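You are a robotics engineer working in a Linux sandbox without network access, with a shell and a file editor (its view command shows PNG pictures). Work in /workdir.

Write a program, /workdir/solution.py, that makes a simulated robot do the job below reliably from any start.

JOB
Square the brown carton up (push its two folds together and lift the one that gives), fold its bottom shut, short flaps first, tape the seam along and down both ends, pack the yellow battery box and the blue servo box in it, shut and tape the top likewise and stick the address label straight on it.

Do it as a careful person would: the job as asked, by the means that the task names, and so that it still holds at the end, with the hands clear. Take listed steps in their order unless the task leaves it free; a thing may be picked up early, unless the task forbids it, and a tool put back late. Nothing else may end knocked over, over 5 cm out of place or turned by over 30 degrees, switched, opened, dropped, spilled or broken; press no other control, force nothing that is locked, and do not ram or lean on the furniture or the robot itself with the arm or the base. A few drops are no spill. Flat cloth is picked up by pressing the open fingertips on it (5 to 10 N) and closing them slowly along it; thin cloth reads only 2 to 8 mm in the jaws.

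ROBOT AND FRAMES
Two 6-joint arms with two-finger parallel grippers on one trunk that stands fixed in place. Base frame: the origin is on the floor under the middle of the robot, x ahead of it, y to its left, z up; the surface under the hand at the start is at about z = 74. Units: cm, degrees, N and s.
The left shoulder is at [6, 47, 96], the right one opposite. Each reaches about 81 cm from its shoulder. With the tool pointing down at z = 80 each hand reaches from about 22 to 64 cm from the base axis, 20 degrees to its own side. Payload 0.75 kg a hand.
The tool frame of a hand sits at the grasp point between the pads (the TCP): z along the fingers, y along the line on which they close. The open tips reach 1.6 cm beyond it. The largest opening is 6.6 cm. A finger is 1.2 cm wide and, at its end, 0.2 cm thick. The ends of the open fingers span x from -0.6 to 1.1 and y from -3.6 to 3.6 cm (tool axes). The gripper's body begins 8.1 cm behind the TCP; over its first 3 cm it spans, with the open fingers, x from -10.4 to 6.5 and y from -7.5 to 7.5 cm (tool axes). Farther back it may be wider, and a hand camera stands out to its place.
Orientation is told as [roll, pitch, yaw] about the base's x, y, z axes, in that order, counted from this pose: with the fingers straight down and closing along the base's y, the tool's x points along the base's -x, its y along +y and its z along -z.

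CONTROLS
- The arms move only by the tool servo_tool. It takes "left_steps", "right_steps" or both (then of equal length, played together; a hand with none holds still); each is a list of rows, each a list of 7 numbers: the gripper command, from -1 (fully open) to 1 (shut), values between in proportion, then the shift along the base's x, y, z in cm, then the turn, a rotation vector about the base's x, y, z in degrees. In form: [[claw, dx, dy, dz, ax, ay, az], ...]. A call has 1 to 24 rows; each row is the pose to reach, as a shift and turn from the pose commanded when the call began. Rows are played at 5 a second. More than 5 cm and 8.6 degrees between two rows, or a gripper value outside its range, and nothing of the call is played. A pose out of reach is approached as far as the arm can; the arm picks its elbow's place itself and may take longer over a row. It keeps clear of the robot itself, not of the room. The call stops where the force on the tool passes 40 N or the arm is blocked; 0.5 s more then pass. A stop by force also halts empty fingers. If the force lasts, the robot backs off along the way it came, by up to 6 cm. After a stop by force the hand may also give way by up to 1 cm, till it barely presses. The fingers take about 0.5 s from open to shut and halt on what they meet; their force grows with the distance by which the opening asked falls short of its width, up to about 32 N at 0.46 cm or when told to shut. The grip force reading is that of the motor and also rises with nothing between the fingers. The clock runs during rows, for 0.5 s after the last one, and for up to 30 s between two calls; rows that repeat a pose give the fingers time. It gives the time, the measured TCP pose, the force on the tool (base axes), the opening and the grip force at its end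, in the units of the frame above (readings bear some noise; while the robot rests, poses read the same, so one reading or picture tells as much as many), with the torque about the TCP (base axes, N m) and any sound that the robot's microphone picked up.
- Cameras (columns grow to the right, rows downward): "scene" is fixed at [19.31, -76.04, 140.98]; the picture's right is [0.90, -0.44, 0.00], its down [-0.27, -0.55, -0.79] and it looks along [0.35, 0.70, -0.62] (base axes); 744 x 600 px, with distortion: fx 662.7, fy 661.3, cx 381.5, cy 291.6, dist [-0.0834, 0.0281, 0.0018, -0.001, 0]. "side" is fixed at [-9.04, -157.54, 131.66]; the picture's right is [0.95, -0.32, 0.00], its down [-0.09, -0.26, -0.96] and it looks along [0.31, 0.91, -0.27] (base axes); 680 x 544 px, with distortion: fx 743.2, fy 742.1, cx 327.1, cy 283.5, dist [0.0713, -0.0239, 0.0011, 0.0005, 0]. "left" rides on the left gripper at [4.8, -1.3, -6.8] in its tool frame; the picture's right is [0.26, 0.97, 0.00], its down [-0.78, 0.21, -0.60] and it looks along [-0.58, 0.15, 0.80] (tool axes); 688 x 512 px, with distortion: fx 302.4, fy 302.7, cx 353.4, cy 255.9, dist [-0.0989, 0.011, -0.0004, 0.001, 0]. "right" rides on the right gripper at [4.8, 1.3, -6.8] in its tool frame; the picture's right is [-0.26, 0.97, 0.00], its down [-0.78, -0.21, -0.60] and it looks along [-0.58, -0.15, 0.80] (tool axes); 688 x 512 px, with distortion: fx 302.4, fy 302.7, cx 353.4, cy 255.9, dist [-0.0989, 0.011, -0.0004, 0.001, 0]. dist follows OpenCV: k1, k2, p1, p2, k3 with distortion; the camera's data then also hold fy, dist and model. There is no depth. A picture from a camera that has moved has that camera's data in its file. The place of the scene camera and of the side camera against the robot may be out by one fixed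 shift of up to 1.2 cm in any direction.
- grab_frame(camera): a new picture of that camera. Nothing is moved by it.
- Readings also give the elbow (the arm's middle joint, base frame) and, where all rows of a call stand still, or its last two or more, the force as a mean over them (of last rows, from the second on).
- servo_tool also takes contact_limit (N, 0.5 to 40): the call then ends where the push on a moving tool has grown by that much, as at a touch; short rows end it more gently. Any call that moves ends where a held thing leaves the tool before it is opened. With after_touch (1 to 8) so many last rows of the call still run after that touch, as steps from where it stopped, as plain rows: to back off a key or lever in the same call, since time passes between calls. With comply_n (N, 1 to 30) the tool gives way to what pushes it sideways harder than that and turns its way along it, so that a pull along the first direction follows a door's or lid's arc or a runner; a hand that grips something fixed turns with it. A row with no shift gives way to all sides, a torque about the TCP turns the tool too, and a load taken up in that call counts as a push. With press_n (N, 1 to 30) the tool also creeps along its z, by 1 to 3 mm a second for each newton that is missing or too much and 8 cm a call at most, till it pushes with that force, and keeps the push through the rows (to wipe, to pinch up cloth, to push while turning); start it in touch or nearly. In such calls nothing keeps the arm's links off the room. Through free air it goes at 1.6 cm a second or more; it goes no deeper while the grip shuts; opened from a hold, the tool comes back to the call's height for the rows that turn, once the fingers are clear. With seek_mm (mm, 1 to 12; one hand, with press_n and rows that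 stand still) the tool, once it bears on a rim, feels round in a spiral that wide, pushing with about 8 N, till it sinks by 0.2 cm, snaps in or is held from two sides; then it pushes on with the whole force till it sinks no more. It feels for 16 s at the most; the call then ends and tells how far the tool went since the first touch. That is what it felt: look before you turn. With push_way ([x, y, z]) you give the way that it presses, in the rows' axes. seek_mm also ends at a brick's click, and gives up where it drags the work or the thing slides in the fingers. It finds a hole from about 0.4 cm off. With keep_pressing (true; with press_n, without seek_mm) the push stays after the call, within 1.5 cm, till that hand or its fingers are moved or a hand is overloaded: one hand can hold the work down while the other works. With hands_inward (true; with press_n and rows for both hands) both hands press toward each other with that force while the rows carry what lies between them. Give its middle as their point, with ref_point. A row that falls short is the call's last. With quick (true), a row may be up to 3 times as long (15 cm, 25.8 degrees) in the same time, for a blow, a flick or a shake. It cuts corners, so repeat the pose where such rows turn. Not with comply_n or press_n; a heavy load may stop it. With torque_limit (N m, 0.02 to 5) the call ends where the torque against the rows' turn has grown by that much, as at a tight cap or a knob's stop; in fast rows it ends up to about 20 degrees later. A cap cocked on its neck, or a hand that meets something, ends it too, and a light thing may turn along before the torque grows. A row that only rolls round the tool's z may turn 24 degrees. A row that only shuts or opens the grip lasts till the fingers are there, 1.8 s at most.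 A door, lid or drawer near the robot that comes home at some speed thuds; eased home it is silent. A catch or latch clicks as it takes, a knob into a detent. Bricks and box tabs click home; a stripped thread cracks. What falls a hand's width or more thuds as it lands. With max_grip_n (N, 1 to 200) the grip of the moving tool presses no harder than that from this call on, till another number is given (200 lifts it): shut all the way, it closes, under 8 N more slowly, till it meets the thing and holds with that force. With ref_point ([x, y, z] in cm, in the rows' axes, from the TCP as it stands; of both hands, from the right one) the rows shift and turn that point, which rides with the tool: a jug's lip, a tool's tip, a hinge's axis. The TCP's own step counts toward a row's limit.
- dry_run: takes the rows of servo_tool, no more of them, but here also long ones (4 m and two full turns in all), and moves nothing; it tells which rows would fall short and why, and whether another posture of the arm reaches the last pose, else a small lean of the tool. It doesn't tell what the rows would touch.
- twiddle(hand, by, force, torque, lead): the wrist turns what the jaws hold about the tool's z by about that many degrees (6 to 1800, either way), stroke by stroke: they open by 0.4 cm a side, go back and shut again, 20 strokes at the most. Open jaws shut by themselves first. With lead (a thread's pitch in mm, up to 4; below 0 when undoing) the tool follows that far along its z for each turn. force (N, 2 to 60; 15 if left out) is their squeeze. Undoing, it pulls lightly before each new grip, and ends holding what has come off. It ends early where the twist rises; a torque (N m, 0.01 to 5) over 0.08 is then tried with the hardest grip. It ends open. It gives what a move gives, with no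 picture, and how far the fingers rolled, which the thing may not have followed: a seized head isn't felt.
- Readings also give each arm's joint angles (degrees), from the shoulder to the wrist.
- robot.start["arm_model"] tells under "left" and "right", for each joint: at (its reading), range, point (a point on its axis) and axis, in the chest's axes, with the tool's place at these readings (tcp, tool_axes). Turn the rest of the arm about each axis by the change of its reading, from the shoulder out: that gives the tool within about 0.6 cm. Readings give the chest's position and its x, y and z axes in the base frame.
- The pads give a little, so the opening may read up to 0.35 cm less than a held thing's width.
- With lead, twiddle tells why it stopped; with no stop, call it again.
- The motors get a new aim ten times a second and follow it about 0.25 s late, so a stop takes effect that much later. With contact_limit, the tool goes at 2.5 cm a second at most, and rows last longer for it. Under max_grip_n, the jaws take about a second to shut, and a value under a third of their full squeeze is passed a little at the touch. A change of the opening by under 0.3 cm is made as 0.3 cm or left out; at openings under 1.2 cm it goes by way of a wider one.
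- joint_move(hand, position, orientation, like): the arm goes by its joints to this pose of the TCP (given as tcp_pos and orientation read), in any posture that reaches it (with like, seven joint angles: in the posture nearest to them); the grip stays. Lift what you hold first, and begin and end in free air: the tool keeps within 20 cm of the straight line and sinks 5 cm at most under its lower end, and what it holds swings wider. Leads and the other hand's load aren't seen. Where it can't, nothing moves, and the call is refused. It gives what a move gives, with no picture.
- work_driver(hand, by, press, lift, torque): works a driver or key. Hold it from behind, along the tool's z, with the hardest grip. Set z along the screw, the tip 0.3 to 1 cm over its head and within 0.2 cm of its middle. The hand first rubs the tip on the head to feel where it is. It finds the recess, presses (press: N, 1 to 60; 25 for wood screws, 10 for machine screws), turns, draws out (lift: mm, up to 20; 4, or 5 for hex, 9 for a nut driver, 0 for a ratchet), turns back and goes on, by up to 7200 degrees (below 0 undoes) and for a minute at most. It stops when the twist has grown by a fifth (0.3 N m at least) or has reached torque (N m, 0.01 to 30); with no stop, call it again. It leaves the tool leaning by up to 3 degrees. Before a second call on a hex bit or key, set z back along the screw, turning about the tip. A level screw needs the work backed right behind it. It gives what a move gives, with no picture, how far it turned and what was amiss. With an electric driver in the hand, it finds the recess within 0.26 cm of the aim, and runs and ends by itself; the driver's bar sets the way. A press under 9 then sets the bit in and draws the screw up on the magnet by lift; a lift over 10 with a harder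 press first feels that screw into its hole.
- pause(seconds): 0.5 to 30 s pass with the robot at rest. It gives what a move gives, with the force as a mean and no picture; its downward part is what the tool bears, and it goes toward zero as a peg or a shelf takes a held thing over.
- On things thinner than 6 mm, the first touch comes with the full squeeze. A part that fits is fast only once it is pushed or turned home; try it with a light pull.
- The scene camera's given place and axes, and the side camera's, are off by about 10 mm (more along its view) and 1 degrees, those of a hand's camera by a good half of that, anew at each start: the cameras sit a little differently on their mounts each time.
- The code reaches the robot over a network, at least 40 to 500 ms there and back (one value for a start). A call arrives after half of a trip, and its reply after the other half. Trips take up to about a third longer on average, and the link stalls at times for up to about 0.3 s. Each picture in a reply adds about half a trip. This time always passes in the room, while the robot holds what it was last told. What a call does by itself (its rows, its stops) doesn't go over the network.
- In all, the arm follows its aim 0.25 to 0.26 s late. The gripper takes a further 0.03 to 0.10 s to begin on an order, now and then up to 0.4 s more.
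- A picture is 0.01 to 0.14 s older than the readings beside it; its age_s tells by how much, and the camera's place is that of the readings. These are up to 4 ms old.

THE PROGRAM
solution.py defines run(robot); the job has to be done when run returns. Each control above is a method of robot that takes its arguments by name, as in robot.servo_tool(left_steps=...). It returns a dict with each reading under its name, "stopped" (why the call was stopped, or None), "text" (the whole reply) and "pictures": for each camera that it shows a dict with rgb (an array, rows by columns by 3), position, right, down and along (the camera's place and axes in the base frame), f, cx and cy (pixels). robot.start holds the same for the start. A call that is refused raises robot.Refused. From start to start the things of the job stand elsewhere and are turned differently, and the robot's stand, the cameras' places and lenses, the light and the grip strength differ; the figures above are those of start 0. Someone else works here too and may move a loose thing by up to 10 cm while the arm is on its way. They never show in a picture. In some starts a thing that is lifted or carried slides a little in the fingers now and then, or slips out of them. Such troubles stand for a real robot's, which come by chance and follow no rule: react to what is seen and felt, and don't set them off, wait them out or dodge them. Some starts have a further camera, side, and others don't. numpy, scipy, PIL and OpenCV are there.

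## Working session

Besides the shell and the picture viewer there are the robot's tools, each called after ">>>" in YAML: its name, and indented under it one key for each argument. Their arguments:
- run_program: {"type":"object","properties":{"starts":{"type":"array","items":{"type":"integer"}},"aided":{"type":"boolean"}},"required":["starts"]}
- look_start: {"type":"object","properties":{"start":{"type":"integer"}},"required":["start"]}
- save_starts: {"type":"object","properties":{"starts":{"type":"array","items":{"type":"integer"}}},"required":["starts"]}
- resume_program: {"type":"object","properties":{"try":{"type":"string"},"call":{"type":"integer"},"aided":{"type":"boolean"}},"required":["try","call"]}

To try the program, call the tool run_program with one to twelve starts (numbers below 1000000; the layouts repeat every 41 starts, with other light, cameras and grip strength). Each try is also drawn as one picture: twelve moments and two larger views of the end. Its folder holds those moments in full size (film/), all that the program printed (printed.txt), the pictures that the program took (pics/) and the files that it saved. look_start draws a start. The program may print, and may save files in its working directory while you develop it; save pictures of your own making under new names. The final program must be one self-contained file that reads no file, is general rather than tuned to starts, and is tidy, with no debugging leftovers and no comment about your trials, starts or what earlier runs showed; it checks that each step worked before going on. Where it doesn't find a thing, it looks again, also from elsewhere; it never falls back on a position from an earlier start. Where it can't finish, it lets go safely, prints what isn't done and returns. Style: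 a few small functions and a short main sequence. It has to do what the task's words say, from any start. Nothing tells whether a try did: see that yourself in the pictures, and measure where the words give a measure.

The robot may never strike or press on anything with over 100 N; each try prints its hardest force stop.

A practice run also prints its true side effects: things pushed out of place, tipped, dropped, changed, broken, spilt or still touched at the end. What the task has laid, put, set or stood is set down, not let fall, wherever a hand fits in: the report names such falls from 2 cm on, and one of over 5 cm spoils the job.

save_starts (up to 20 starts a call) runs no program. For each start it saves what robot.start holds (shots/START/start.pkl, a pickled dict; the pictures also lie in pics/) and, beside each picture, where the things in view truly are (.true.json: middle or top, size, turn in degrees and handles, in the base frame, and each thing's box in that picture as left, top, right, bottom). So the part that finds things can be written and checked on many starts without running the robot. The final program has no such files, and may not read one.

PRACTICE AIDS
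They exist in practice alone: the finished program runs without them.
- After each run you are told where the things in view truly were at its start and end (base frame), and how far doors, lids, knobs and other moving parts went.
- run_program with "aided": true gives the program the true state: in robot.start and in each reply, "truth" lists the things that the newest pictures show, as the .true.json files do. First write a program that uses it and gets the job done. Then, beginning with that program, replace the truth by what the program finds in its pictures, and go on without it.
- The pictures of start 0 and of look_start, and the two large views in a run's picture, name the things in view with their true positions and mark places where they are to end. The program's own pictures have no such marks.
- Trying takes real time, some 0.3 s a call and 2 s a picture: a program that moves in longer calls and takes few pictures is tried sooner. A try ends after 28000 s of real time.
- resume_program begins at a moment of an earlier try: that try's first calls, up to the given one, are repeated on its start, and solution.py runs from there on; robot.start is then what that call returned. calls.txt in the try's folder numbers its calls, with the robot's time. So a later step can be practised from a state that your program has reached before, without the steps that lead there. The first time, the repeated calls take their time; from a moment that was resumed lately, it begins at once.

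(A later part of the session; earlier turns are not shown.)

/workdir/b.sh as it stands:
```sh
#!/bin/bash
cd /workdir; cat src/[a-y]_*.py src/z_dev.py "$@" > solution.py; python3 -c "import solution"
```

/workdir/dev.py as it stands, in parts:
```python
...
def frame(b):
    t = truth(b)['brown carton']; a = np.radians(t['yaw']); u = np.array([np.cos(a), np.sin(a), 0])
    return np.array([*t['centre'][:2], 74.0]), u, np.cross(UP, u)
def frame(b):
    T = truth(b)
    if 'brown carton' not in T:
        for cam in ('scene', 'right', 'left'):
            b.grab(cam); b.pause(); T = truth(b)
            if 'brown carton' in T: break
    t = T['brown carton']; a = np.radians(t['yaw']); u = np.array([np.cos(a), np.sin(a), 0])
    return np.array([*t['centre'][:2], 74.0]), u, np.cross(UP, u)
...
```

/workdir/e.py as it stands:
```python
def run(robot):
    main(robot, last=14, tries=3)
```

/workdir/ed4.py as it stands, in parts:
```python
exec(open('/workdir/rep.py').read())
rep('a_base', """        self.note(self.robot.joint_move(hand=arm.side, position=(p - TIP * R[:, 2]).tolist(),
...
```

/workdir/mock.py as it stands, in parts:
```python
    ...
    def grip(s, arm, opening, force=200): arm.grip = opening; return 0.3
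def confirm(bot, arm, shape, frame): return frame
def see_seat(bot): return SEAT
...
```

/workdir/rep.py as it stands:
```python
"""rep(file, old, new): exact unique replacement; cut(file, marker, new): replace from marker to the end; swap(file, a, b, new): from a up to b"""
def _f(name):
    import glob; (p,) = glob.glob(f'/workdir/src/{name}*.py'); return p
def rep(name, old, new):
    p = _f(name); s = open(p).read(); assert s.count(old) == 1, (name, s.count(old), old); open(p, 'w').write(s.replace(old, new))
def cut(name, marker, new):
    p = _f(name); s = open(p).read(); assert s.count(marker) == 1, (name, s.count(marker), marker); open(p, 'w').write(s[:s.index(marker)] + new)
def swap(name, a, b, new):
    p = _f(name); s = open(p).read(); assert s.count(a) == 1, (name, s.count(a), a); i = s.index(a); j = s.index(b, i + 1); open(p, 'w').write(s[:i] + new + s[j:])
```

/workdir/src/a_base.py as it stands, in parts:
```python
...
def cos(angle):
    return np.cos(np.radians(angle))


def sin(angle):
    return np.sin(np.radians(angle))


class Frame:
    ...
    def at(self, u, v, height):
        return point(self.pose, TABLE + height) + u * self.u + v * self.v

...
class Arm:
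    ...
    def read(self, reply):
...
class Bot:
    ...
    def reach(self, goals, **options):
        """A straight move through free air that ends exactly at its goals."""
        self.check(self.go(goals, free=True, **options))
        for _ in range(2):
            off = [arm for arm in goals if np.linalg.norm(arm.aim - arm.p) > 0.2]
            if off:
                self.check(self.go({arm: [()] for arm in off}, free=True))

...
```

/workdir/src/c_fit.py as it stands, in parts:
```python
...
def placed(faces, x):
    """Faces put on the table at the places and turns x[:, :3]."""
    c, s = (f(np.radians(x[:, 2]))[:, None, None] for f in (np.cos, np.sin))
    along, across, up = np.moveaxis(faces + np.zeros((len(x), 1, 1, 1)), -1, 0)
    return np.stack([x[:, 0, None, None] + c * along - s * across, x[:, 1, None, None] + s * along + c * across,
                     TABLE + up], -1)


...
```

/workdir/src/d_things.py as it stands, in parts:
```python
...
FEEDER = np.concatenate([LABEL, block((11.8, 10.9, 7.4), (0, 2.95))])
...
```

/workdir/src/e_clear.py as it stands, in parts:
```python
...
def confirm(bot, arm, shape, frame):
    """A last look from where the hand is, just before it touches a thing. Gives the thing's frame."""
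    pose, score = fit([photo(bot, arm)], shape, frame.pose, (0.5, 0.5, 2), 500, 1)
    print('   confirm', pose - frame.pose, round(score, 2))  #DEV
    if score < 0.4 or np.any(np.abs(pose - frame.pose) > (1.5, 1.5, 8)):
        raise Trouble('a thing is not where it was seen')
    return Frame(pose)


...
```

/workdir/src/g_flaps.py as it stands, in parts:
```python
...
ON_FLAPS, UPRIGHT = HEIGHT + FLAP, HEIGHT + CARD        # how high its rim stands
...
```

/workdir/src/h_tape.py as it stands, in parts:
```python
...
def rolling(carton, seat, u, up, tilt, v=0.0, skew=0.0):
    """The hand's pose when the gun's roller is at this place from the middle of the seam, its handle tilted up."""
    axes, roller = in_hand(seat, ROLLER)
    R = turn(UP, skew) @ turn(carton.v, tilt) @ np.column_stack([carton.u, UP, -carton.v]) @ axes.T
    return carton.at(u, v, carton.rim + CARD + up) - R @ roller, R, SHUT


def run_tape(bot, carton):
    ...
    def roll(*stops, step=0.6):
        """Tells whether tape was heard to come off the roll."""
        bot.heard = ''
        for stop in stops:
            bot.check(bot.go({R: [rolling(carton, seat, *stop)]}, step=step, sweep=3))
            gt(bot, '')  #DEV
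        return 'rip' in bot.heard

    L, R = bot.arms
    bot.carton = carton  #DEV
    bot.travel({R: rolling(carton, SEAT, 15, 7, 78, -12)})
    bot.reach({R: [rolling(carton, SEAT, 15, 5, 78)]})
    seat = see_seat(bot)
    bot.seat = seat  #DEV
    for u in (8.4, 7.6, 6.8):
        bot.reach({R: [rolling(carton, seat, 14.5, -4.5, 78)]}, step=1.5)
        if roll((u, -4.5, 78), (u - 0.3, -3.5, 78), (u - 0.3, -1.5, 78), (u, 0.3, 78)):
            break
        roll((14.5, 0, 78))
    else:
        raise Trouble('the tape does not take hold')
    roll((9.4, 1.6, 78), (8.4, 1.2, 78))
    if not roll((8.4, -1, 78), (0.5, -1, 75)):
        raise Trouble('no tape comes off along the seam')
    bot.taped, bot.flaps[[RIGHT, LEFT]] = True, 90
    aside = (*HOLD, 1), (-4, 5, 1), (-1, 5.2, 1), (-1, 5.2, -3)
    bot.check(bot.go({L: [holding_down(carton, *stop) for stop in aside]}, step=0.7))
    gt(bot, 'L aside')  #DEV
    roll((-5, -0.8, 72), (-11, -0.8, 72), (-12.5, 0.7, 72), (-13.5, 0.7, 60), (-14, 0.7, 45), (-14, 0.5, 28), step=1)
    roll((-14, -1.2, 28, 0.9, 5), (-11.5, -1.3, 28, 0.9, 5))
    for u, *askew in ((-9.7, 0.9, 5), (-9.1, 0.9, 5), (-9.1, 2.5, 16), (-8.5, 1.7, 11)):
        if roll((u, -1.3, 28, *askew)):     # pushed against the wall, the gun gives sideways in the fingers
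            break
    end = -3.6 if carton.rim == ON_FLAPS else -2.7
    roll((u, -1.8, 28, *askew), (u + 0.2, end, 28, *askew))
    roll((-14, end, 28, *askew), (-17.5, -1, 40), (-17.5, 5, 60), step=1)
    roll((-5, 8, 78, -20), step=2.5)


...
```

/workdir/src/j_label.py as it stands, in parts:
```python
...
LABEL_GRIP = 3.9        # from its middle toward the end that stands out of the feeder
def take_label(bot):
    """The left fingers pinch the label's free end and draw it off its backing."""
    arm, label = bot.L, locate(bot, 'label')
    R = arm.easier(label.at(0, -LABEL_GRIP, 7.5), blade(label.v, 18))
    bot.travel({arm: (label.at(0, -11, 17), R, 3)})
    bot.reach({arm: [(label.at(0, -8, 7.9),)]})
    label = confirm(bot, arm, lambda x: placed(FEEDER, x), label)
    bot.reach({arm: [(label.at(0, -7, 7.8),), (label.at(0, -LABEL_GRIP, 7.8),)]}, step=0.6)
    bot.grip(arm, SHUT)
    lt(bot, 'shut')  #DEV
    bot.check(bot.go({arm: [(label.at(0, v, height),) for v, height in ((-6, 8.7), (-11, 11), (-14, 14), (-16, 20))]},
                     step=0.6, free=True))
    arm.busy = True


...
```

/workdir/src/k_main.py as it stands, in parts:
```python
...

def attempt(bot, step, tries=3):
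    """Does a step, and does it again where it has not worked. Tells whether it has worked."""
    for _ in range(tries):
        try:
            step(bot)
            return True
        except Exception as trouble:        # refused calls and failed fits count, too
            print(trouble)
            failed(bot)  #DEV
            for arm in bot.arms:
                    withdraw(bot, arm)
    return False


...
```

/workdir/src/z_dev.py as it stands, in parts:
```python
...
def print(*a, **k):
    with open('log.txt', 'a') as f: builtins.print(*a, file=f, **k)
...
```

View /workdir/v/a.png

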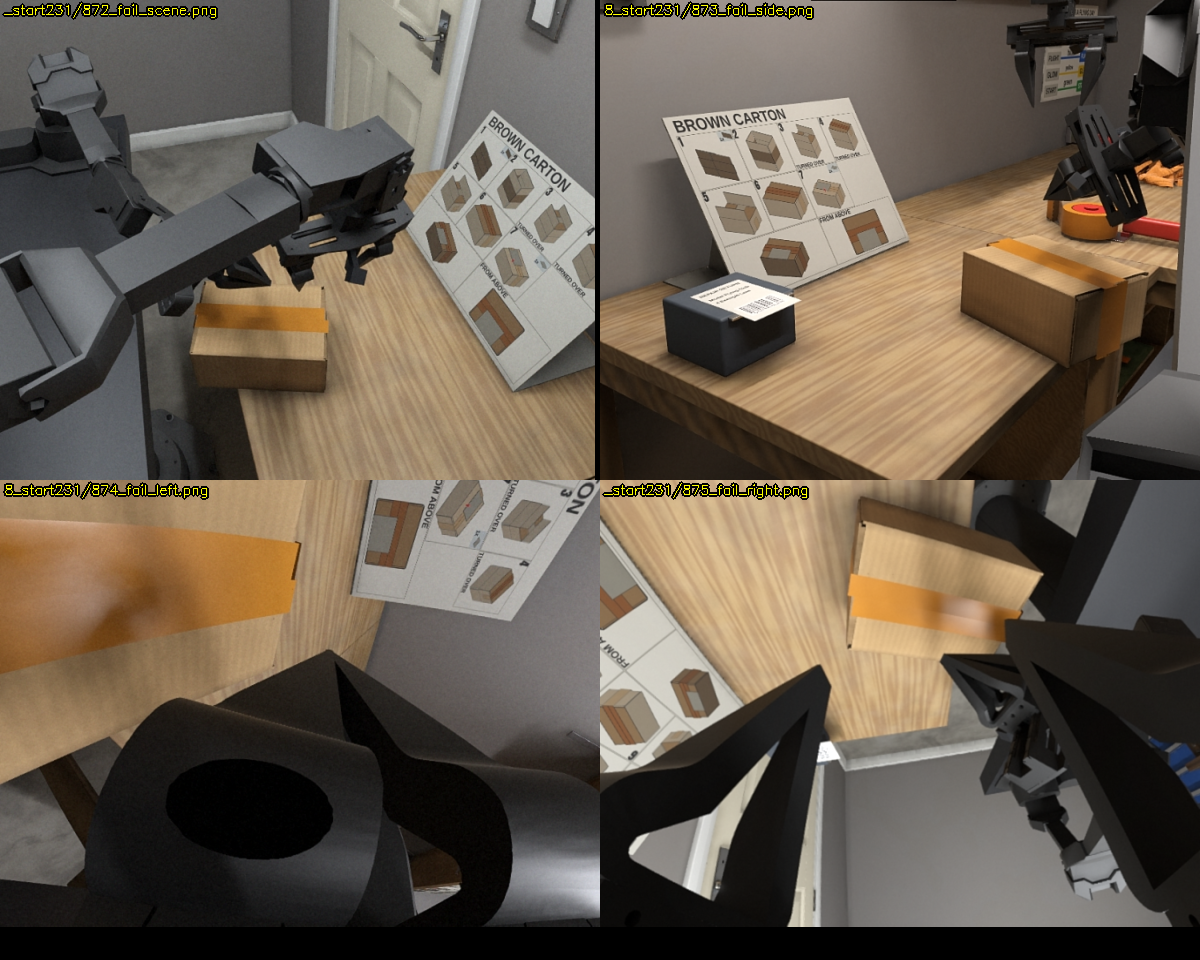

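```bash
cd /workdir; cat > t11.py <<'EOF'
import glob, re, numpy as np
rows = []
for d in sorted(glob.glob('runs/1[12][4-9]_*')):
    try: t = open(d + '/log.txt').read()
    except OSError: continue
    if '== 12' not in t: continue
    t = t[t.index('== 12'):]
    for m in re.finditer(r'seen label \[(.*?)\] err \[(.*?)\].*?\n\s+confirm \[(.*?)\] ([\d.]+).*?hang \[(.*?)\] ([\d.]+)', t, re.S):
        p, e, c, h = (np.array(m.group(k).split(), float) for k in (1, 2, 3, 5))
        a = np.radians(p[2]); u, v = np.array([np.cos(a), np.sin(a)]), np.array([-np.sin(a), np.cos(a)])
        rows.append((e @ v, c[:2] @ v, h[1], c[:2] @ u, h[0], c[2], h[2]))
        print(f'{d[5:]} at {p[0]:.0f},{p[1]:.0f} err_v {e @ v:5.2f} conf_v {c[:2] @ v:5.2f} along {h[1]:5.2f} | conf_u {c[:2] @ u:5.2f} across {h[0]:5.2f} | {c[2]:5.2f} {h[2]:5.2f} | {m.group(4)} {m.group(6)}')
r = np.array([x for x in rows if abs(x[4]) < 2])
print('along = a*conf + b', np.polyfit(r[:, 1], r[:, 2], 1), 'sd now', r[:, 2].std(), 'sd without', (r[:, 2] + r[:, 1]).std(), 'mean without', (r[:, 2] + r[:, 1]).mean())
EOF
python3 t11.py
```

```text
114_start24 at 57,15 err_v -0.02 conf_v  0.33 along -0.05 | conf_u  0.02 across  0.14 | -0.02  0.83 | 1.15 0.99
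114_start34 at 52,19 err_v  0.00 conf_v  0.19 along  0.00 | conf_u -0.01 across -0.29 | -0.50  0.38 | 1.2 1.02
115_start124 at 59,23 err_v  0.13 conf_v  0.13 along  0.33 | conf_u -0.09 across  0.18 | -0.28  0.31 | 1.18 0.8
115_start128 at 55,-1 err_v  0.14 conf_v  0.11 along  0.33 | conf_u  0.02 across -0.02 | -0.33  0.39 | 1.13 0.93
115_start131 at 56,14 err_v  0.18 conf_v  0.38 along -0.04 | conf_u -0.25 across -0.43 |  0.21  0.71 | 0.87 0.92
115_start137 at 61,17 err_v  0.00 conf_v -1.06 along  1.38 | conf_u -0.01 across -0.15 | -0.10  0.99 | 1.04 1.01
115_start144 at 56,18 err_v  0.02 conf_v  0.29 along  0.08 | conf_u  0.06 across  0.04 | -0.21  0.20 | 1.07 0.8
115_start145 at 48,10 err_v -2.79 conf_v  3.34 along  0.10 | conf_u -0.15 across  0.43 |  0.97  0.11 | 0.89 0.92
115_start146 at 55,2 err_v  0.13 conf_v  0.13 along  0.43 | conf_u  0.02 across  0.04 | -0.49  0.13 | 1.26 0.91
115_start148 at 51,7 err_v -0.04 conf_v -0.41 along  0.92 | conf_u  0.15 across  0.16 | -0.73  1.14 | 0.94 0.98
115_start153 at 57,20 err_v  0.09 conf_v  0.20 along  0.34 | conf_u -0.04 across -0.05 |  0.01  0.72 | 1.17 0.94
117_start146 at 55,2 err_v  0.12 conf_v -0.05 along  0.72 | conf_u -0.03 across -0.01 | -0.10  0.06 | 1.15 0.94
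118_start139 at 49,2 err_v -0.02 conf_v  0.27 along  0.30 | conf_u -0.08 across  0.04 | -0.35  0.50 | 0.97 0.93
118_start205 at 54,8 err_v -0.07 conf_v  0.20 along -0.01 | conf_u  0.02 across  0.09 | -0.18  0.44 | 1.24 0.93
118_start207 at 57,13 err_v -0.00 conf_v  0.28 along  0.49 | conf_u -0.13 across -0.35 |  0.44  0.84 | 0.82 0.87
118_start211 at 53,18 err_v  0.13 conf_v  0.23 along  0.21 | conf_u -0.01 across -0.29 | -0.67  0.86 | 1.01 1.04
118_start214 at 56,8 err_v  0.01 conf_v  0.34 along -0.17 | conf_u  0.03 across  0.24 | -0.11  0.23 | 1.09 1.03
118_start215 at 53,8 err_v -0.08 conf_v -0.52 along  0.65 | conf_u  0.19 across  0.26 |  0.11  0.11 | 1.28 1.03
118_start217 at 54,13 err_v  0.02 conf_v  0.14 along  0.49 | conf_u -0.28 across -0.43 | -0.54 -0.12 | 1.2 0.88
124_start208 at 58,14 err_v -0.04 conf_v -0.66 along  0.85 | conf_u -0.04 across  0.08 |  0.06  0.43 | 1.29 1.06
124_start209 at 55,13 err_v -0.02 conf_v -0.61 along  0.76 | conf_u  0.07 across  0.49 | -0.42  0.51 | 1.27 0.86
124_start212 at 58,6 err_v -0.13 conf_v  0.27 along -0.17 | conf_u -0.77 across -0.08 |  7.60  0.45 | 1.18 1.04
124_start216 at 64,8 err_v -0.03 conf_v -0.01 along  0.19 | conf_u -0.07 across  0.25 |  0.09  0.12 | 0.6 0.92
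124_start220 at 64,14 err_v -0.04 conf_v  0.40 along -0.20 | conf_u -0.09 across -0.02 |  0.14  0.97 | 1.06 0.9
124_start222 at 57,5 err_v -0.01 conf_v  0.29 along  0.01 | conf_u  0.09 across  0.03 |  0.05  1.23 | 1.21 0.89
124_start223 at 55,17 err_v  0.07 conf_v  0.25 along  0.03 | conf_u  0.01 across -0.11 | -0.24  0.90 | 1.13 1.0
124_start224 at 63,10 err_v  0.12 conf_v  0.13 along  0.09 | conf_u -0.05 across -0.48 | -0.62  0.80 | 1.09 0.95
124_start232 at 58,8 err_v  0.02 conf_v -0.49 along  1.01 | conf_u  0.04 across -0.12 | -0.26  0.90 | 1.28 0.96
124_start233 at 60,8 err_v  0.01 conf_v  0.21 along  0.32 | conf_u  0.06 across  0.25 | -0.41  0.47 | 0.97 0.98
125_start225 at 54,8 err_v  0.01 conf_v -0.36 along  0.60 | conf_u -0.06 across  0.53 |  4.29  0.70 | 1.06 0.98
125_start234 at 63,8 err_v -0.01 conf_v  0.28 along -0.01 | conf_u  0.02 across  0.07 | -0.11  0.35 | 1.11 1.01
125_start237 at 57,8 err_v  0.05 conf_v -1.15 along  1.34 | conf_u  0.12 across -0.01 | -0.40  0.65 | 0.66 0.99
125_start238 at 63,8 err_v -0.05 conf_v  0.24 along  0.07 | conf_u -0.01 across -0.02 | -0.82  0.54 | 1.25 1.0
125_start240 at 54,6 err_v -0.04 conf_v  0.46 along -0.48 | conf_u  0.10 across  0.26 | -0.03  0.24 | 1.13 0.96
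125_start241 at 62,9 err_v  0.04 conf_v -0.54 along  0.95 | conf_u -0.26 across  0.08 |  7.29  0.83 | 0.99 1.0
125_start242 at 59,9 err_v  0.16 conf_v -0.67 along  1.07 | conf_u -0.14 across -0.08 | -0.58  0.94 | 1.3 0.97
128_start231 at 63,19 err_v -0.08 conf_v -1.36 along -0.66 | conf_u  0.15 across  3.09 | -0.58  3.26 | 0.76 0.39
128_start231 at 63,19 err_v -0.04 conf_v -1.04 along  1.38 | conf_u  0.16 across -0.10 | -0.30  0.39 | 0.82 0.97
128_start236 at 56,16 err_v  0.08 conf_v  0.28 along -0.17 | conf_u  0.02 across  0.27 | -0.25  0.58 | 1.15 1.03
128_start244 at 58,6 err_v  0.19 conf_v  0.17 along  0.22 | conf_u -0.29 across -0.03 | -0.48 -1.61 | 0.77 0.85
128_start245 at 52,17 err_v -0.03 conf_v -0.54 along  1.21 | conf_u -0.25 across  0.22 |  7.70  0.80 | 0.88 0.94
128_start249 at 58,14 err_v -0.05 conf_v  0.30 along -0.03 | conf_u -0.02 across -0.05 |  0.21  0.19 | 1.11 0.96
128_start250 at 55,13 err_v -0.07 conf_v  0.20 along  0.31 | conf_u  0.08 across  0.61 | -0.66  0.79 | 0.89 0.92
128_start251 at 56,-1 err_v  0.11 conf_v  0.18 along  0.23 | conf_u  0.08 across  0.19 | -0.35  0.09 | 1.15 0.88
128_start252 at 53,18 err_v  0.09 conf_v  0.13 along  0.29 | conf_u -0.09 across -0.30 | -0.18  1.14 | 1.07 0.99
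along = a*conf + b [-0.46938005  0.39606544] sd now 0.4631491981554822 sd without 0.49104055205548786 mean without 0.4232193159474562
```

```bash
cd /workdir; cat > ed5.py <<'EOF'
exec(open('/workdir/rep.py').read())
rep('e_clear', "def confirm(bot, arm, shape, frame):", "def confirm(bot, arm, shape, frame, leeway=1.5):")
rep('e_clear', "np.any(np.abs(pose - frame.pose) > (1.5, 1.5, 8)):", "np.any(np.abs(pose - frame.pose) / (1, 1, 5.3) > leeway):")
rep('j_label', """    label = confirm(bot, arm, lambda x: placed(FEEDER, x), label)
    bot.reach({arm: [(label.at(0, -7, 7.8),), (label.at(0, -LABEL_GRIP, 7.8),)]}, step=0.6)
""", """    confirm(bot, arm, lambda x: placed(FEEDER, x), label, 2.3)      # this view is too flat to correct the place by
    bot.reach({arm: [(label.at(0, -7, 7.8),), (label.at(0, 0.25 - LABEL_GRIP, 7.8),)]}, step=0.6)
""")
rep('h_tape', """    for u in (8.4, 7.6, 6.8):
        bot.reach({R: [rolling(carton, seat, 14.5, -4.5, 78)]}, step=1.5)
        if roll((u, -4.5, 78), (u - 0.3, -3.5, 78), (u - 0.3, -1.5, 78), (u, 0.3, 78)):
""", """    start, end = (-5.1, -3.6) if carton.rim == ON_FLAPS else (-4.5, -2.7)       # how far down the two ends it goes
    for u in (8.4, 7.6, 6.8):
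        bot.reach({R: [rolling(carton, seat, 14.5, start, 78)]}, step=1.5)
        if roll((u, start, 78), (u - 0.3, start + 1, 78), (u - 0.3, -1.5, 78), (u, 0.3, 78)):
""")
rep('h_tape', "    end = -3.6 if carton.rim == ON_FLAPS else -2.7\n", "")
rep('k_main', "def attempt(bot, step, tries=3):", "def attempt(bot, step, tries=4):")
EOF
python3 ed5.py; sed -i 's/tries=3/tries=4/' e.py; sed -i 's/def confirm(bot, arm, shape, frame): return frame/def confirm(bot, arm, shape, frame, leeway=0): return frame/' mock.py; python3 final.py; ./b.sh e.py; for s in 249 250 251 252 244; do echo $s; sed -n '/^== 6/,/^== 7/p' runs/128_start$s/log.txt | grep -E "aim\(|heard" | sed -n 1,7p | cut -c1-110; done
```

```text
undefined []
unused globals []
unused methods []
unused attributes []
unused in plan_packing {'_foot'}
NO GLOBAL top x
NO GLOBAL top half
NO GLOBAL top z
NO GLOBAL top y
2000 lines
249
[436]  aim(8.4 -0.0 -4.5) hand(10.3 -0.6 -4.7) F(11 8 -3) w 2.26 q(18 42 -55)
[437]  aim(8.1 -0.0 -3.5) hand(9.8 -0.6 -3.7) F(6 1 -9) w 2.3 q(17 44 -54)
    ![438]  heard: rip
[438]  aim(8.1 -0.0 -1.5) hand(9.7 -0.4 -1.7) F(6 2 -9) w 2.3 q(15 47 -52)
[439]  aim(8.4 -0.0 0.3) hand(9.3 -0.2 -0.1) F(-1 -3 -8) w 2.3 q(15 50 -50)
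[440]  aim(9.4 -0.0 1.6) hand(9.7 -0.0 1.6) F(-4 -8 -9) w 2.18 q(16 54 -50)
[441]  aim(8.4 -0.0 1.2) hand(8.8 0.0 1.1) F(6 9 -1) w 2.18 q(15 52 -48)
250
[453]  aim(8.4 -0.0 -4.5) hand(10.4 -0.5 -4.1) F(11 8 -3) w 2.2 q(9 32 -42)
    ![454]  heard: rip
[454]  aim(8.1 -0.0 -3.5) hand(10.2 -0.7 -3.2) F(7 1 -10) w 2.2 q(8 34 -41)
[455]  aim(8.1 -0.0 -1.5) hand(10.2 -0.5 -1.2) F(6 1 -10) w 2.23 q(7 37 -40)
[456]  aim(8.4 -0.0 0.3) hand(9.3 -0.1 0.8) F(1 -1 -7) w 2.2 q(7 41 -37)
[457]  aim(9.4 -0.0 1.6) hand(9.6 0.2 2.0) F(-5 -6 -8) w 2.2 q(8 44 -38)
[458]  aim(8.4 -0.0 1.2) hand(8.8 0.2 1.3) F(5 8 -0) w 2.17 q(6 42 -35)
251
    ![499]  heard: rip
[499]  aim(8.4 0.0 -4.5) hand(10.5 -0.6 -4.3) F(11 6 -3) w 2.24 q(19 45 -52)
[500]  aim(8.1 0.0 -3.5) hand(10.1 -0.7 -3.4) F(7 1 -9) w 2.24 q(18 46 -50)
    ![501]  heard: rip
[501]  aim(8.1 0.0 -1.5) hand(10.0 -0.6 -1.4) F(5 -0 -9) w 2.24 q(17 50 -49)
[502]  aim(8.4 0.0 0.3) hand(9.4 -0.4 0.5) F(-3 -6 -8) w 2.24 q(17 54 -46)
[503]  aim(9.4 0.0 1.6) hand(9.4 -0.0 1.6) F(-5 -6 -9) w 2.18 q(18 57 -46)
252
    ![447]  heard: rip
[447]  aim(8.4 0.0 -4.5) hand(11.0 -0.6 -4.6) F(15 9 -3) w 2.2 q(22 40 -50)
[448]  aim(8.1 -0.0 -3.5) hand(10.4 -0.8 -3.8) F(7 1 -10) w 2.22 q(21 42 -48)
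    ![449]  heard: rip
[449]  aim(8.1 -0.0 -1.5) hand(10.3 -0.7 -1.8) F(6 -1 -10) w 2.22 q(19 46 -46)
[450]  aim(8.4 0.0 0.3) hand(9.7 -0.3 0.4) F(-3 -6 -7) w 2.24 q(19 50 -44)
[451]  aim(9.4 0.0 1.6) hand(9.6 -0.0 1.5) F(-6 -7 -10) w 2.16 q(20 53 -44)
244
    ![402]  heard: rip
[402]  aim(8.4 0.0 -4.5) hand(10.7 -0.7 -4.5) F(13 8 -3) w 2.2 q(19 37 -41)
    ![403]  heard: rip
[403]  aim(8.1 -0.0 -3.5) hand(10.3 -0.9 -3.6) F(7 1 -10) w 2.2 q(17 39 -40)
    ![404]  heard: rip
[404]  aim(8.1 -0.0 -1.5) hand(10.3 -0.9 -1.6) F(6 0 -10) w 2.2 q(16 43 -38)
[405]  aim(8.4 0.0 0.3) hand(9.8 -0.6 0.2) F(1 -2 -8) w 2.2 q(16 46 -36)
```

>>> run_program:
  starts: [253,254,255,256,257,258,259,260]
  aided: true

```text
start 253: the program ran to its end; ended at 2213 s after 929 calls; force stops 0; side effects: none; picture: runs/129_start253/film.png
truly, at the start (base frame, cm): brown carton middle [37.3, -9.8, 74.2], turned -95.0 degrees; yellow battery box middle [46.1, 11.9, 75.7], turned -40.0 degrees; brown carton inside top [33.3, -9.5, 81.3], turned -95.0 degrees; blue servo box middle [33.7, 9.5, 75.4], turned 92.0 degrees; address label middle [57.6, 6.7, 81.5], turned -86.0 degrees; label feeder middle [60.2, 6.9, 77.7], turned -86.0 degrees; brown carton left wall middle [37.5, -6.8, 74.8], turned to 2.0 degrees (shut 90.0, open 0.0); brown carton left bottom flap middle [29.8, -6.2, 74.8], turned to 0.0 degrees (shut 90.0, open 0.0); brown carton left top flap middle [45.3, -7.4, 74.8], turned to 0.0 degrees (shut 90.0, open 0.0); brown carton front bottom flap middle [29.2, -9.1, 74.2], turned to 0.0 degrees (shut 90.0, open 0.0); brown carton back bottom flap middle [28.0, -23.1, 75.1], turned to 0.0 degrees (shut 90.0, open 0.0); brown carton back wall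 middle [36.1, -23.8, 75.1], turned to 178.0 degrees (shut 90.0, open 0.0); brown carton right bottom flap middle [28.2, -26.1, 74.4], turned to -0.0 degrees (shut 90.0, open 0.0); brown carton front top flap middle [45.4, -10.5, 74.2], turned to 0.0 degrees (shut 90.0, open 0.0); brown carton right wall middle [35.9, -26.8, 74.4], turned to 2.0 degrees (shut 90.0, open 0.0); brown carton back top flap middle [44.3, -24.4, 75.1], turned to 0.0 degrees (shut 90.0, open 0.0)
truly, at the end (base frame, cm): brown carton middle [34.1, -18.9, 78.7], turned 161.0 degrees; yellow battery box middle [36.7, -11.8, 76.1], turned -109.0 degrees; brown carton inside top [36.5, -12.1, 74.8], turned 161.0 degrees; blue servo box middle [36.8, -10.2, 79.2], turned 71.0 degrees; address label middle [35.1, -14.5, 83.5], turned -109.0 degrees; red tape gun middle [45.0, -46.6, 76.9], turned 11.0 degrees
truly, parts that move: brown carton left wall turns from 90 (shut) to 0 (open) degrees: 2 at the start, 2 to 135 on the way, 87.3 at the end; brown carton left bottom flap turns from 90 (shut) to 0 (open) degrees: 0 at the start, 0 to 169 on the way, 92.8 at the end; brown carton left top flap turns from 90 (shut) to 0 (open) degrees: 0 at the start, -1.1 to 169.3 on the way, 98.1 at the end; brown carton front bottom flap turns from 90 (shut) to 0 (open) degrees: 0 at the start, -2.6 to 90.7 on the way, 90 at the end; brown carton back bottom flap turns from 90 (shut) to 0 (open) degrees: 0 at the start, -46.5 to 90.6 on the way, 90 at the end; brown carton back wall turns from 90 (shut) to 0 (open) degrees: 178 at the start, 45 to 178 on the way, 92.7 at the end; brown carton right bottom flap turns from 90 (shut) to 0 (open) degrees: -0 at the start, -0.7 to 169.4 on the way, 92.9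 at the end; brown carton front top flap turns from 90 (shut) to 0 (open) degrees: 0 at the start, -1.5 to 90.7 on the way, 90.5 at the end

start 254: the program ran to its end; ended at 2242 s after 864 calls; force stops 0; side effects: none; picture: runs/129_start254/film.png
truly, at the start (base frame, cm): brown carton middle [50.6, -6.1, 74.2], turned -93.0 degrees; yellow battery box middle [32.0, 3.1, 75.7], turned -143.0 degrees; brown carton inside top [46.7, -5.8, 81.3], turned -93.0 degrees; blue servo box middle [34.1, 15.7, 75.4], turned -101.0 degrees; address label middle [55.9, 13.9, 81.5], turned -93.0 degrees; label feeder middle [58.5, 13.8, 77.7], turned -93.0 degrees; brown carton front bottom flap middle [42.5, -5.6, 74.2], turned to 0.0 degrees (shut 90.0, open 0.0); brown carton back bottom flap middle [41.7, -19.5, 75.1], turned to 0.0 degrees (shut 90.0, open 0.0); brown carton left bottom flap middle [43.1, -2.6, 74.8], turned to 0.0 degrees (shut 90.0, open 0.0); brown carton right bottom flap middle [41.9, -22.6, 74.4], turned to -0.0 degrees (shut 90.0, open 0.0); brown carton left wall middle [50.8, -3.1, 74.8], turned to 2.0 degrees (shut 90.0, open 0.0); brown carton back wall middle [49.8, -20.0, 75.1], turned to 178.0 degrees (shut 90.0, open 0.0); brown carton right wall middle [49.6, -23.1, 74.4], turned to 2.0 degrees (shut 90.0, open 0.0); brown carton left top flap middle [58.6, -3.5, 74.8], turned to 0.0 degrees (shut 90.0, open 0.0); brown carton front top flap middle [58.8, -6.6, 74.2], turned to 0.0 degrees (shut 90.0, open 0.0); brown carton back top flap middle [57.9, -20.5, 75.1], turned to 0.0 degrees (shut 90.0, open 0.0)
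truly, at the end (base frame, cm): brown carton middle [34.2, -18.7, 78.7], turned 160.0 degrees; yellow battery box middle [36.4, -11.2, 76.1], turned -110.0 degrees; brown carton inside top [36.7, -11.9, 74.8], turned 160.0 degrees; blue servo box middle [36.9, -10.1, 79.2], turned -110.0 degrees; address label middle [35.2, -14.2, 83.5], turned -111.0 degrees; red tape gun middle [40.7, -44.5, 76.9], turned 2.0 degrees
truly, parts that move: brown carton front bottom flap turns from 90 (shut) to 0 (open) degrees: 0 at the start, -0.9 to 90.8 on the way, 90 at the end; brown carton back bottom flap turns from 90 (shut) to 0 (open) degrees: 0 at the start, -51.4 to 90.7 on the way, 90 at the end; brown carton left bottom flap turns from 90 (shut) to 0 (open) degrees: 0 at the start, 0 to 171.7 on the way, 94.8 at the end; brown carton right bottom flap turns from 90 (shut) to 0 (open) degrees: -0 at the start, -0.4 to 170.6 on the way, 90.9 at the end; brown carton left wall turns from 90 (shut) to 0 (open) degrees: 2 at the start, 2 to 135 on the way, 87.3 at the end; brown carton back wall turns from 90 (shut) to 0 (open) degrees: 178 at the start, 45 to 178 on the way, 92.7 at the end; brown carton right wall turns from 90 (shut) to 0 (open) degrees: 2 at the start, 2 to 135 on the way, 87.3 at the end; brown carton left top flap turns from 90 (shut) to 0 (open) degrees: 0 at the start, 0 to 169.3 on the way, 93.3 at the end

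start 255: the program ran to its end; ended at 2385 s after 1051 calls; force stops 0; side effects: none; picture: runs/129_start255/film.png
truly, at the start (base frame, cm): brown carton middle [46.2, -13.4, 74.2], turned -117.0 degrees; yellow battery box middle [41.2, 6.6, 75.7], turned -98.0 degrees; brown carton inside top [42.7, -11.6, 81.3], turned -117.0 degrees; blue servo box middle [33.1, 8.1, 75.4], turned 82.0 degrees; address label middle [56.3, 8.3, 81.5], turned -94.0 degrees; brown carton back top flap middle [47.2, -29.6, 75.1], turned to 0.0 degrees (shut 90.0, open 0.0); brown carton right top flap middle [45.5, -32.1, 74.4], turned to -0.0 degrees (shut 90.0, open 0.0); brown carton back wall middle [39.9, -25.9, 75.1], turned to 178.0 degrees (shut 90.0, open 0.0); brown carton right wall middle [38.5, -28.6, 74.4], turned to 2.0 degrees (shut 90.0, open 0.0); red tape gun middle [45.8, -45.6, 76.9], turned -3.0 degrees; brown carton back bottom flap middle [32.7, -22.2, 75.1], turned to 0.0 degrees (shut 90.0, open 0.0); brown carton right bottom flap middle [31.6, -25.1, 74.4], turned to -0.0 degrees (shut 90.0, open 0.0); brown carton front top flap middle [53.5, -17.1, 74.2], turned to 0.0 degrees (shut 90.0, open 0.0); brown carton left top flap middle [54.5, -14.2, 74.8], turned to 0.0 degrees (shut 90.0, open 0.0); brown carton left wall middle [47.6, -10.7, 74.8], turned to 2.0 degrees (shut 90.0, open 0.0); brown carton front bottom flap middle [39.0, -9.7, 74.2], turned to 0.0 degrees (shut 90.0, open 0.0)
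truly, at the end (base frame, cm): brown carton middle [34.6, -18.6, 78.7], turned 160.0 degrees; yellow battery box middle [36.5, -11.2, 76.1], turned -110.0 degrees; blue servo box middle [37.2, -10.2, 79.2], turned 70.0 degrees; address label middle [35.6, -14.7, 83.5], turned -110.0 degrees; red tape gun middle [46.0, -45.7, 76.9], turned -4.0 degrees
truly, parts that move: brown carton back top flap turns from 90 (shut) to 0 (open) degrees: 0 at the start, 0 to 90.6 on the way, 90.4 at the end; brown carton right top flap turns from 90 (shut) to 0 (open) degrees: -0 at the start, -0 to 165.6 on the way, 95.3 at the end; brown carton back wall turns from 90 (shut) to 0 (open) degrees: 178 at the start, 45 to 178 on the way, 91.9 at the end; brown carton right wall turns from 90 (shut) to 0 (open) degrees: 2 at the start, 2 to 135 on the way, 88.1 at the end; brown carton back bottom flap turns from 90 (shut) to 0 (open) degrees: 0 at the start, -49.6 to 90.6 on the way, 90 at the end; brown carton right bottom flap turns from 90 (shut) to 0 (open) degrees: -0 at the start, -0.9 to 169.1 on the way, 90 at the end; brown carton front top flap turns from 90 (shut) to 0 (open) degrees: 0 at the start, -1.9 to 90.9 on the way, 90.6 at the end; brown carton left top flap turns from 90 (shut) to 0 (open) degrees: 0 at the start, -0.7 to 172 on the way, 97.5 at the end

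start 256: the program ran to its end; ended at 2381 s after 951 calls; force stops 0; side effects: none; picture: runs/129_start256/film.png
truly, at the start (base frame, cm): brown carton middle [43.1, -15.2, 74.2], turned -101.0 degrees; yellow battery box middle [39.0, 7.5, 75.7], turned -87.0 degrees; brown carton inside top [39.2, -14.4, 81.3], turned -101.0 degrees; blue servo box middle [30.0, 1.9, 75.4], turned 33.0 degrees; address label middle [53.0, 8.0, 81.5], turned -90.0 degrees; label feeder middle [55.6, 8.0, 77.7], turned -90.0 degrees; brown carton left bottom flap middle [36.0, -10.8, 74.8], turned to 0.0 degrees (shut 90.0, open 0.0); brown carton front bottom flap middle [35.1, -13.7, 74.2], turned to 0.0 degrees (shut 90.0, open 0.0); brown carton back bottom flap middle [32.5, -27.4, 75.1], turned to 0.0 degrees (shut 90.0, open 0.0); brown carton left wall middle [43.6, -12.2, 74.8], turned to 2.0 degrees (shut 90.0, open 0.0); brown carton back wall middle [40.5, -28.9, 75.1], turned to 178.0 degrees (shut 90.0, open 0.0); brown carton right bottom flap middle [32.3, -30.4, 74.4], turned to -0.0 degrees (shut 90.0, open 0.0); brown carton right wall middle [39.9, -31.9, 74.4], turned to 2.0 degrees (shut 90.0, open 0.0); brown carton left top flap middle [51.2, -13.6, 74.8], turned to 0.0 degrees (shut 90.0, open 0.0); brown carton front top flap middle [51.1, -16.7, 74.2], turned to 0.0 degrees (shut 90.0, open 0.0); brown carton back top flap middle [48.5, -30.4, 75.1], turned to 0.0 degrees (shut 90.0, open 0.0)
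truly, at the end (base frame, cm): brown carton middle [33.8, -18.6, 78.7], turned 159.0 degrees; yellow battery box middle [36.1, -11.4, 76.1], turned -110.0 degrees; blue servo box middle [36.5, -10.3, 79.2], turned 69.0 degrees; address label middle [35.1, -14.5, 83.5], turned -111.0 degrees; red tape gun middle [42.3, -49.3, 76.9], turned 1.0 degrees
truly, parts that move: brown carton left bottom flap turns from 90 (shut) to 0 (open) degrees: 0 at the start, 0 to 172 on the way, 92.8 at the end; brown carton front bottom flap turns from 90 (shut) to 0 (open) degrees: 0 at the start, -1.2 to 91.1 on the way, 90 at the end; brown carton back bottom flap turns from 90 (shut) to 0 (open) degrees: 0 at the start, -49.6 to 90.6 on the way, 90 at the end; brown carton left wall turns from 90 (shut) to 0 (open) degrees: 2 at the start, 2 to 135 on the way, 88.4 at the end; brown carton back wall turns from 90 (shut) to 0 (open) degrees: 178 at the start, 45 to 178 on the way, 91.6 at the end; brown carton right bottom flap turns from 90 (shut) to 0 (open) degrees: -0 at the start, -1.2 to 170.7 on the way, 94.1 at the end; brown carton right wall turns from 90 (shut) to 0 (open) degrees: 2 at the start, 2 to 135 on the way, 88.4 at the end; brown carton left top flap turns from 90 (shut) to 0 (open) degrees: 0 at the start, -0.2 to 169.7 on the way, 98.8 at the end

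start 257: the program ran to its end; ended at 2362 s after 890 calls; force stops 0; side effects: none; picture: runs/129_start257/film.png
truly, at the start (base frame, cm): brown carton middle [37.4, -12.0, 74.2], turned -93.0 degrees; yellow battery box middle [48.5, 8.2, 75.7], turned -40.0 degrees; brown carton inside top [33.5, -11.8, 81.3], turned -93.0 degrees; blue servo box middle [35.8, 4.8, 75.4], turned 81.0 degrees; address label middle [63.4, 8.4, 81.5], turned -90.0 degrees; brown carton back wall middle [36.7, -26.0, 75.1], turned to 178.0 degrees (shut 90.0, open 0.0); brown carton left wall middle [37.6, -9.0, 74.8], turned to 2.0 degrees (shut 90.0, open 0.0); brown carton back bottom flap middle [28.5, -25.6, 75.1], turned to 0.0 degrees (shut 90.0, open 0.0); brown carton back top flap middle [44.8, -26.4, 75.1], turned to 0.0 degrees (shut 90.0, open 0.0); brown carton right wall middle [36.5, -29.0, 74.4], turned to 2.0 degrees (shut 90.0, open 0.0); brown carton front bottom flap middle [29.3, -11.6, 74.2], turned to 0.0 degrees (shut 90.0, open 0.0); brown carton front top flap middle [45.5, -12.5, 74.2], turned to 0.0 degrees (shut 90.0, open 0.0); brown carton left bottom flap middle [29.8, -8.6, 74.8], turned to 0.0 degrees (shut 90.0, open 0.0); brown carton left top flap middle [45.3, -9.4, 74.8], turned to 0.0 degrees (shut 90.0, open 0.0); brown carton right bottom flap middle [28.8, -28.6, 74.4], turned to -0.0 degrees (shut 90.0, open 0.0); brown carton right top flap middle [44.2, -29.4, 74.4], turned to -0.0 degrees (shut 90.0, open 0.0)
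truly, at the end (base frame, cm): brown carton middle [34.1, -18.6, 78.7], turned 161.0 degrees; yellow battery box middle [35.9, -11.4, 76.1], turned -108.0 degrees; brown carton inside top [36.4, -11.8, 74.8], turned 161.0 degrees; blue servo box middle [36.7, -10.1, 79.2], turned 72.0 degrees; address label middle [35.0, -14.3, 83.5], turned -109.0 degrees; red tape gun middle [45.5, -44.5, 76.9], turned 10.0 degrees
truly, parts that move: brown carton back wall turns from 90 (shut) to 0 (open) degrees: 178 at the start, 45 to 178 on the way, 92.6 at the end; brown carton left wall turns from 90 (shut) to 0 (open) degrees: 2 at the start, 2 to 135 on the way, 87.4 at the end; brown carton back bottom flap turns from 90 (shut) to 0 (open) degrees: 0 at the start, -49.7 to 90.6 on the way, 90 at the end; brown carton back top flap turns from 90 (shut) to 0 (open) degrees: 0 at the start, -0.8 to 90.4 on the way, 90.3 at the end; brown carton right wall turns from 90 (shut) to 0 (open) degrees: 2 at the start, 2 to 135 on the way, 87.4 at the end; brown carton front bottom flap turns from 90 (shut) to 0 (open) degrees: 0 at the start, 0 to 91 on the way, 90 at the end; brown carton front top flap turns from 90 (shut) to 0 (open) degrees: 0 at the start, -2.8 to 90.5 on the way, 90.3 at the end; brown carton left bottom flap turns from 90 (shut) to 0 (open) degrees: 0 at the start, 0 to 170.3 on the way, 94.2 at the end

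start 258: the program ran to its end; ended at 2119 s after 878 calls; force stops 0; side effects: none; picture: runs/129_start258/film.png
truly, at the start (base frame, cm): brown carton middle [39.8, -9.9, 74.2], turned -77.0 degrees; yellow battery box middle [43.2, 8.4, 75.7], turned 25.0 degrees; brown carton inside top [36.0, -10.8, 81.3], turned -77.0 degrees; blue servo box middle [31.4, 6.8, 75.4], turned 131.0 degrees; address label middle [54.6, 12.9, 81.5], turned -86.0 degrees; brown carton left bottom flap middle [31.6, -8.8, 74.8], turned to 0.0 degrees (shut 90.0, open 0.0); brown carton front bottom flap middle [31.9, -11.8, 74.2], turned to 0.0 degrees (shut 90.0, open 0.0); brown carton back bottom flap middle [35.1, -25.4, 75.1], turned to 0.0 degrees (shut 90.0, open 0.0); brown carton left wall middle [39.1, -7.0, 74.8], turned to 2.0 degrees (shut 90.0, open 0.0); brown carton back wall middle [43.0, -23.6, 75.1], turned to 178.0 degrees (shut 90.0, open 0.0); label feeder middle [57.2, 13.1, 77.7], turned -86.0 degrees; brown carton left top flap middle [46.7, -5.2, 74.8], turned to 0.0 degrees (shut 90.0, open 0.0); brown carton right bottom flap middle [36.1, -28.3, 74.4], turned to -0.0 degrees (shut 90.0, open 0.0); brown carton right wall middle [43.7, -26.5, 74.4], turned to 2.0 degrees (shut 90.0, open 0.0); brown carton front top flap middle [47.7, -8.1, 74.2], turned to 0.0 degrees (shut 90.0, open 0.0); brown carton back top flap middle [50.9, -21.7, 75.1], turned to 0.0 degrees (shut 90.0, open 0.0)
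truly, at the end (base frame, cm): brown carton middle [34.9, -18.8, 78.7], turned 161.0 degrees; yellow battery box middle [37.2, -11.0, 76.1], turned 71.0 degrees; brown carton inside top [37.3, -12.0, 74.8], turned 161.0 degrees; blue servo box middle [37.6, -10.3, 79.2], turned 71.0 degrees; address label middle [35.8, -14.7, 83.5], turned -109.0 degrees; red tape gun middle [42.8, -42.5, 76.9], turned -2.0 degrees
truly, parts that move: brown carton left bottom flap turns from 90 (shut) to 0 (open) degrees: 0 at the start, 0 to 170 on the way, 93.3 at the end; brown carton front bottom flap turns from 90 (shut) to 0 (open) degrees: 0 at the start, -0.9 to 90.7 on the way, 90 at the end; brown carton back bottom flap turns from 90 (shut) to 0 (open) degrees: 0 at the start, -55.3 to 90.6 on the way, 90 at the end; brown carton left wall turns from 90 (shut) to 0 (open) degrees: 2 at the start, 2 to 135 on the way, 87.3 at the end; brown carton back wall turns from 90 (shut) to 0 (open) degrees: 178 at the start, 45 to 178 on the way, 92.7 at the end; brown carton left top flap turns from 90 (shut) to 0 (open) degrees: 0 at the start, 0 to 168.2 on the way, 95.4 at the end; brown carton right bottom flap turns from 90 (shut) to 0 (open) degrees: -0 at the start, -0.4 to 169.6 on the way, 90.2 at the end; brown carton right wall turns from 90 (shut) to 0 (open) degrees: 2 at the start, 2 to 135 on the way, 87.3 at the end

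start 259: the program ran to its end; ended at 2130 s after 900 calls; force stops 0; side effects: none; picture: runs/129_start259/film.png
truly, at the start (base frame, cm): brown carton middle [37.1, 2.3, 74.2], turned -90.0 degrees; yellow battery box middle [39.3, 23.7, 75.7], turned -106.0 degrees; brown carton inside top [33.2, 2.3, 81.3], turned -90.0 degrees; blue servo box middle [30.3, 22.2, 75.4], turned 24.0 degrees; address label middle [51.9, 19.0, 81.5], turned -102.0 degrees; brown carton back wall middle [37.2, -11.7, 75.1], turned to 178.0 degrees (shut 90.0, open 0.0); brown carton left wall middle [37.1, 5.3, 74.8], turned to 2.0 degrees (shut 90.0, open 0.0); brown carton left bottom flap middle [29.4, 5.3, 74.8], turned to 0.0 degrees (shut 90.0, open 0.0); brown carton front bottom flap middle [29.0, 2.3, 74.2], turned to 0.0 degrees (shut 90.0, open 0.0); brown carton back bottom flap middle [29.0, -11.7, 75.1], turned to 0.0 degrees (shut 90.0, open 0.0); brown carton left top flap middle [44.9, 5.3, 74.8], turned to 0.0 degrees (shut 90.0, open 0.0); brown carton front top flap middle [45.3, 2.3, 74.2], turned to 0.0 degrees (shut 90.0, open 0.0); brown carton back top flap middle [45.3, -11.7, 75.1], turned to 0.0 degrees (shut 90.0, open 0.0); brown carton right wall middle [37.2, -14.7, 74.4], turned to 2.0 degrees (shut 90.0, open 0.0); brown carton right bottom flap middle [29.4, -14.7, 74.4], turned to -0.0 degrees (shut 90.0, open 0.0); brown carton right top flap middle [44.9, -14.7, 74.4], turned to -0.0 degrees (shut 90.0, open 0.0)
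truly, at the end (base frame, cm): brown carton middle [35.1, -19.2, 78.7], turned 160.0 degrees; yellow battery box middle [37.6, -11.7, 76.1], turned -110.0 degrees; brown carton inside top [37.6, -12.5, 74.8], turned 160.0 degrees; blue servo box middle [37.7, -10.6, 79.2], turned -110.0 degrees; address label middle [36.2, -15.1, 83.5], turned -111.0 degrees; red tape gun middle [42.8, -33.0, 76.9], turned -2.0 degrees; label feeder middle [54.4, 18.5, 77.7], turned -102.0 degrees
truly, parts that move: brown carton back wall turns from 90 (shut) to 0 (open) degrees: 178 at the start, 45 to 178 on the way, 92.8 at the end; brown carton left wall turns from 90 (shut) to 0 (open) degrees: 2 at the start, 2 to 135 on the way, 87.2 at the end; brown carton left bottom flap turns from 90 (shut) to 0 (open) degrees: 0 at the start, 0 to 170.1 on the way, 90.3 at the end; brown carton front bottom flap turns from 90 (shut) to 0 (open) degrees: 0 at the start, -2.4 to 90.7 on the way, 90 at the end; brown carton back bottom flap turns from 90 (shut) to 0 (open) degrees: 0 at the start, -48.5 to 90.7 on the way, 90 at the end; brown carton left top flap turns from 90 (shut) to 0 (open) degrees: 0 at the start, -0.4 to 168 on the way, 97.3 at the end; brown carton front top flap turns from 90 (shut) to 0 (open) degrees: 0 at the start, -1 to 90.5 on the way, 90.4 at the end; brown carton back top flap turns from 90 (shut) to 0 (open) degrees: 0 at the start, -1.3 to 90.4 on the way, 90.3 at the end

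start 260: the program ran to its end; ended at 2474 s after 1029 calls; force stops 0; side effects: none; picture: runs/129_start260/film.png
truly, at the start (base frame, cm): brown carton middle [44.8, -6.5, 74.2], turned -118.0 degrees; yellow battery box middle [47.6, 16.5, 75.7], turned 169.0 degrees; brown carton inside top [41.3, -4.7, 81.3], turned -118.0 degrees; blue servo box middle [33.0, 9.0, 75.4], turned 13.0 degrees; address label middle [60.3, 17.1, 81.5], turned -91.0 degrees; brown carton left bottom flap middle [39.4, -0.2, 74.8], turned to 0.0 degrees (shut 90.0, open 0.0); brown carton back bottom flap middle [31.0, -15.1, 75.1], turned to 0.0 degrees (shut 90.0, open 0.0); brown carton front bottom flap middle [37.6, -2.7, 74.2], turned to 0.0 degrees (shut 90.0, open 0.0); brown carton right bottom flap middle [29.9, -17.9, 74.4], turned to -0.0 degrees (shut 90.0, open 0.0); brown carton back wall middle [38.2, -18.9, 75.1], turned to 178.0 degrees (shut 90.0, open 0.0); brown carton left wall middle [46.2, -3.9, 74.8], turned to 2.0 degrees (shut 90.0, open 0.0); brown carton right wall middle [36.8, -21.6, 74.4], turned to 2.0 degrees (shut 90.0, open 0.0); brown carton back top flap middle [45.4, -22.7, 75.1], turned to 0.0 degrees (shut 90.0, open 0.0); brown carton right top flap middle [43.6, -25.2, 74.4], turned to -0.0 degrees (shut 90.0, open 0.0); label feeder middle [62.9, 17.1, 77.7], turned -91.0 degrees; brown carton left top flap middle [53.0, -7.5, 74.8], turned to 0.0 degrees (shut 90.0, open 0.0)
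truly, at the end (base frame, cm): brown carton middle [34.4, -18.5, 78.7], turned 160.0 degrees; address label middle [35.4, -14.8, 83.5], turned -112.0 degrees; red tape gun middle [45.1, -38.6, 76.9], turned 4.0 degrees
truly, parts that move: brown carton left bottom flap turns from 90 (shut) to 0 (open) degrees: 0 at the start, 0 to 170.5 on the way, 93.5 at the end; brown carton back bottom flap turns from 90 (shut) to 0 (open) degrees: 0 at the start, -48.9 to 90.4 on the way, 90 at the end; brown carton front bottom flap turns from 90 (shut) to 0 (open) degrees: 0 at the start, -3 to 90.7 on the way, 90 at the end; brown carton right bottom flap turns from 90 (shut) to 0 (open) degrees: -0 at the start, -1.7 to 169.5 on the way, 89.9 at the end; brown carton back wall turns from 90 (shut) to 0 (open) degrees: 178 at the start, 45 to 178 on the way, 92.6 at the end; brown carton left wall turns from 90 (shut) to 0 (open) degrees: 2 at the start, 2 to 135 on the way, 87.4 at the end; brown carton right wall turns from 90 (shut) to 0 (open) degrees: 2 at the start, 2 to 135 on the way, 87.4 at the end; brown carton back top flap turns from 90 (shut) to 0 (open) degrees: 0 at the start, -0.9 to 90.4 on the way, 90.3 at the end
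```

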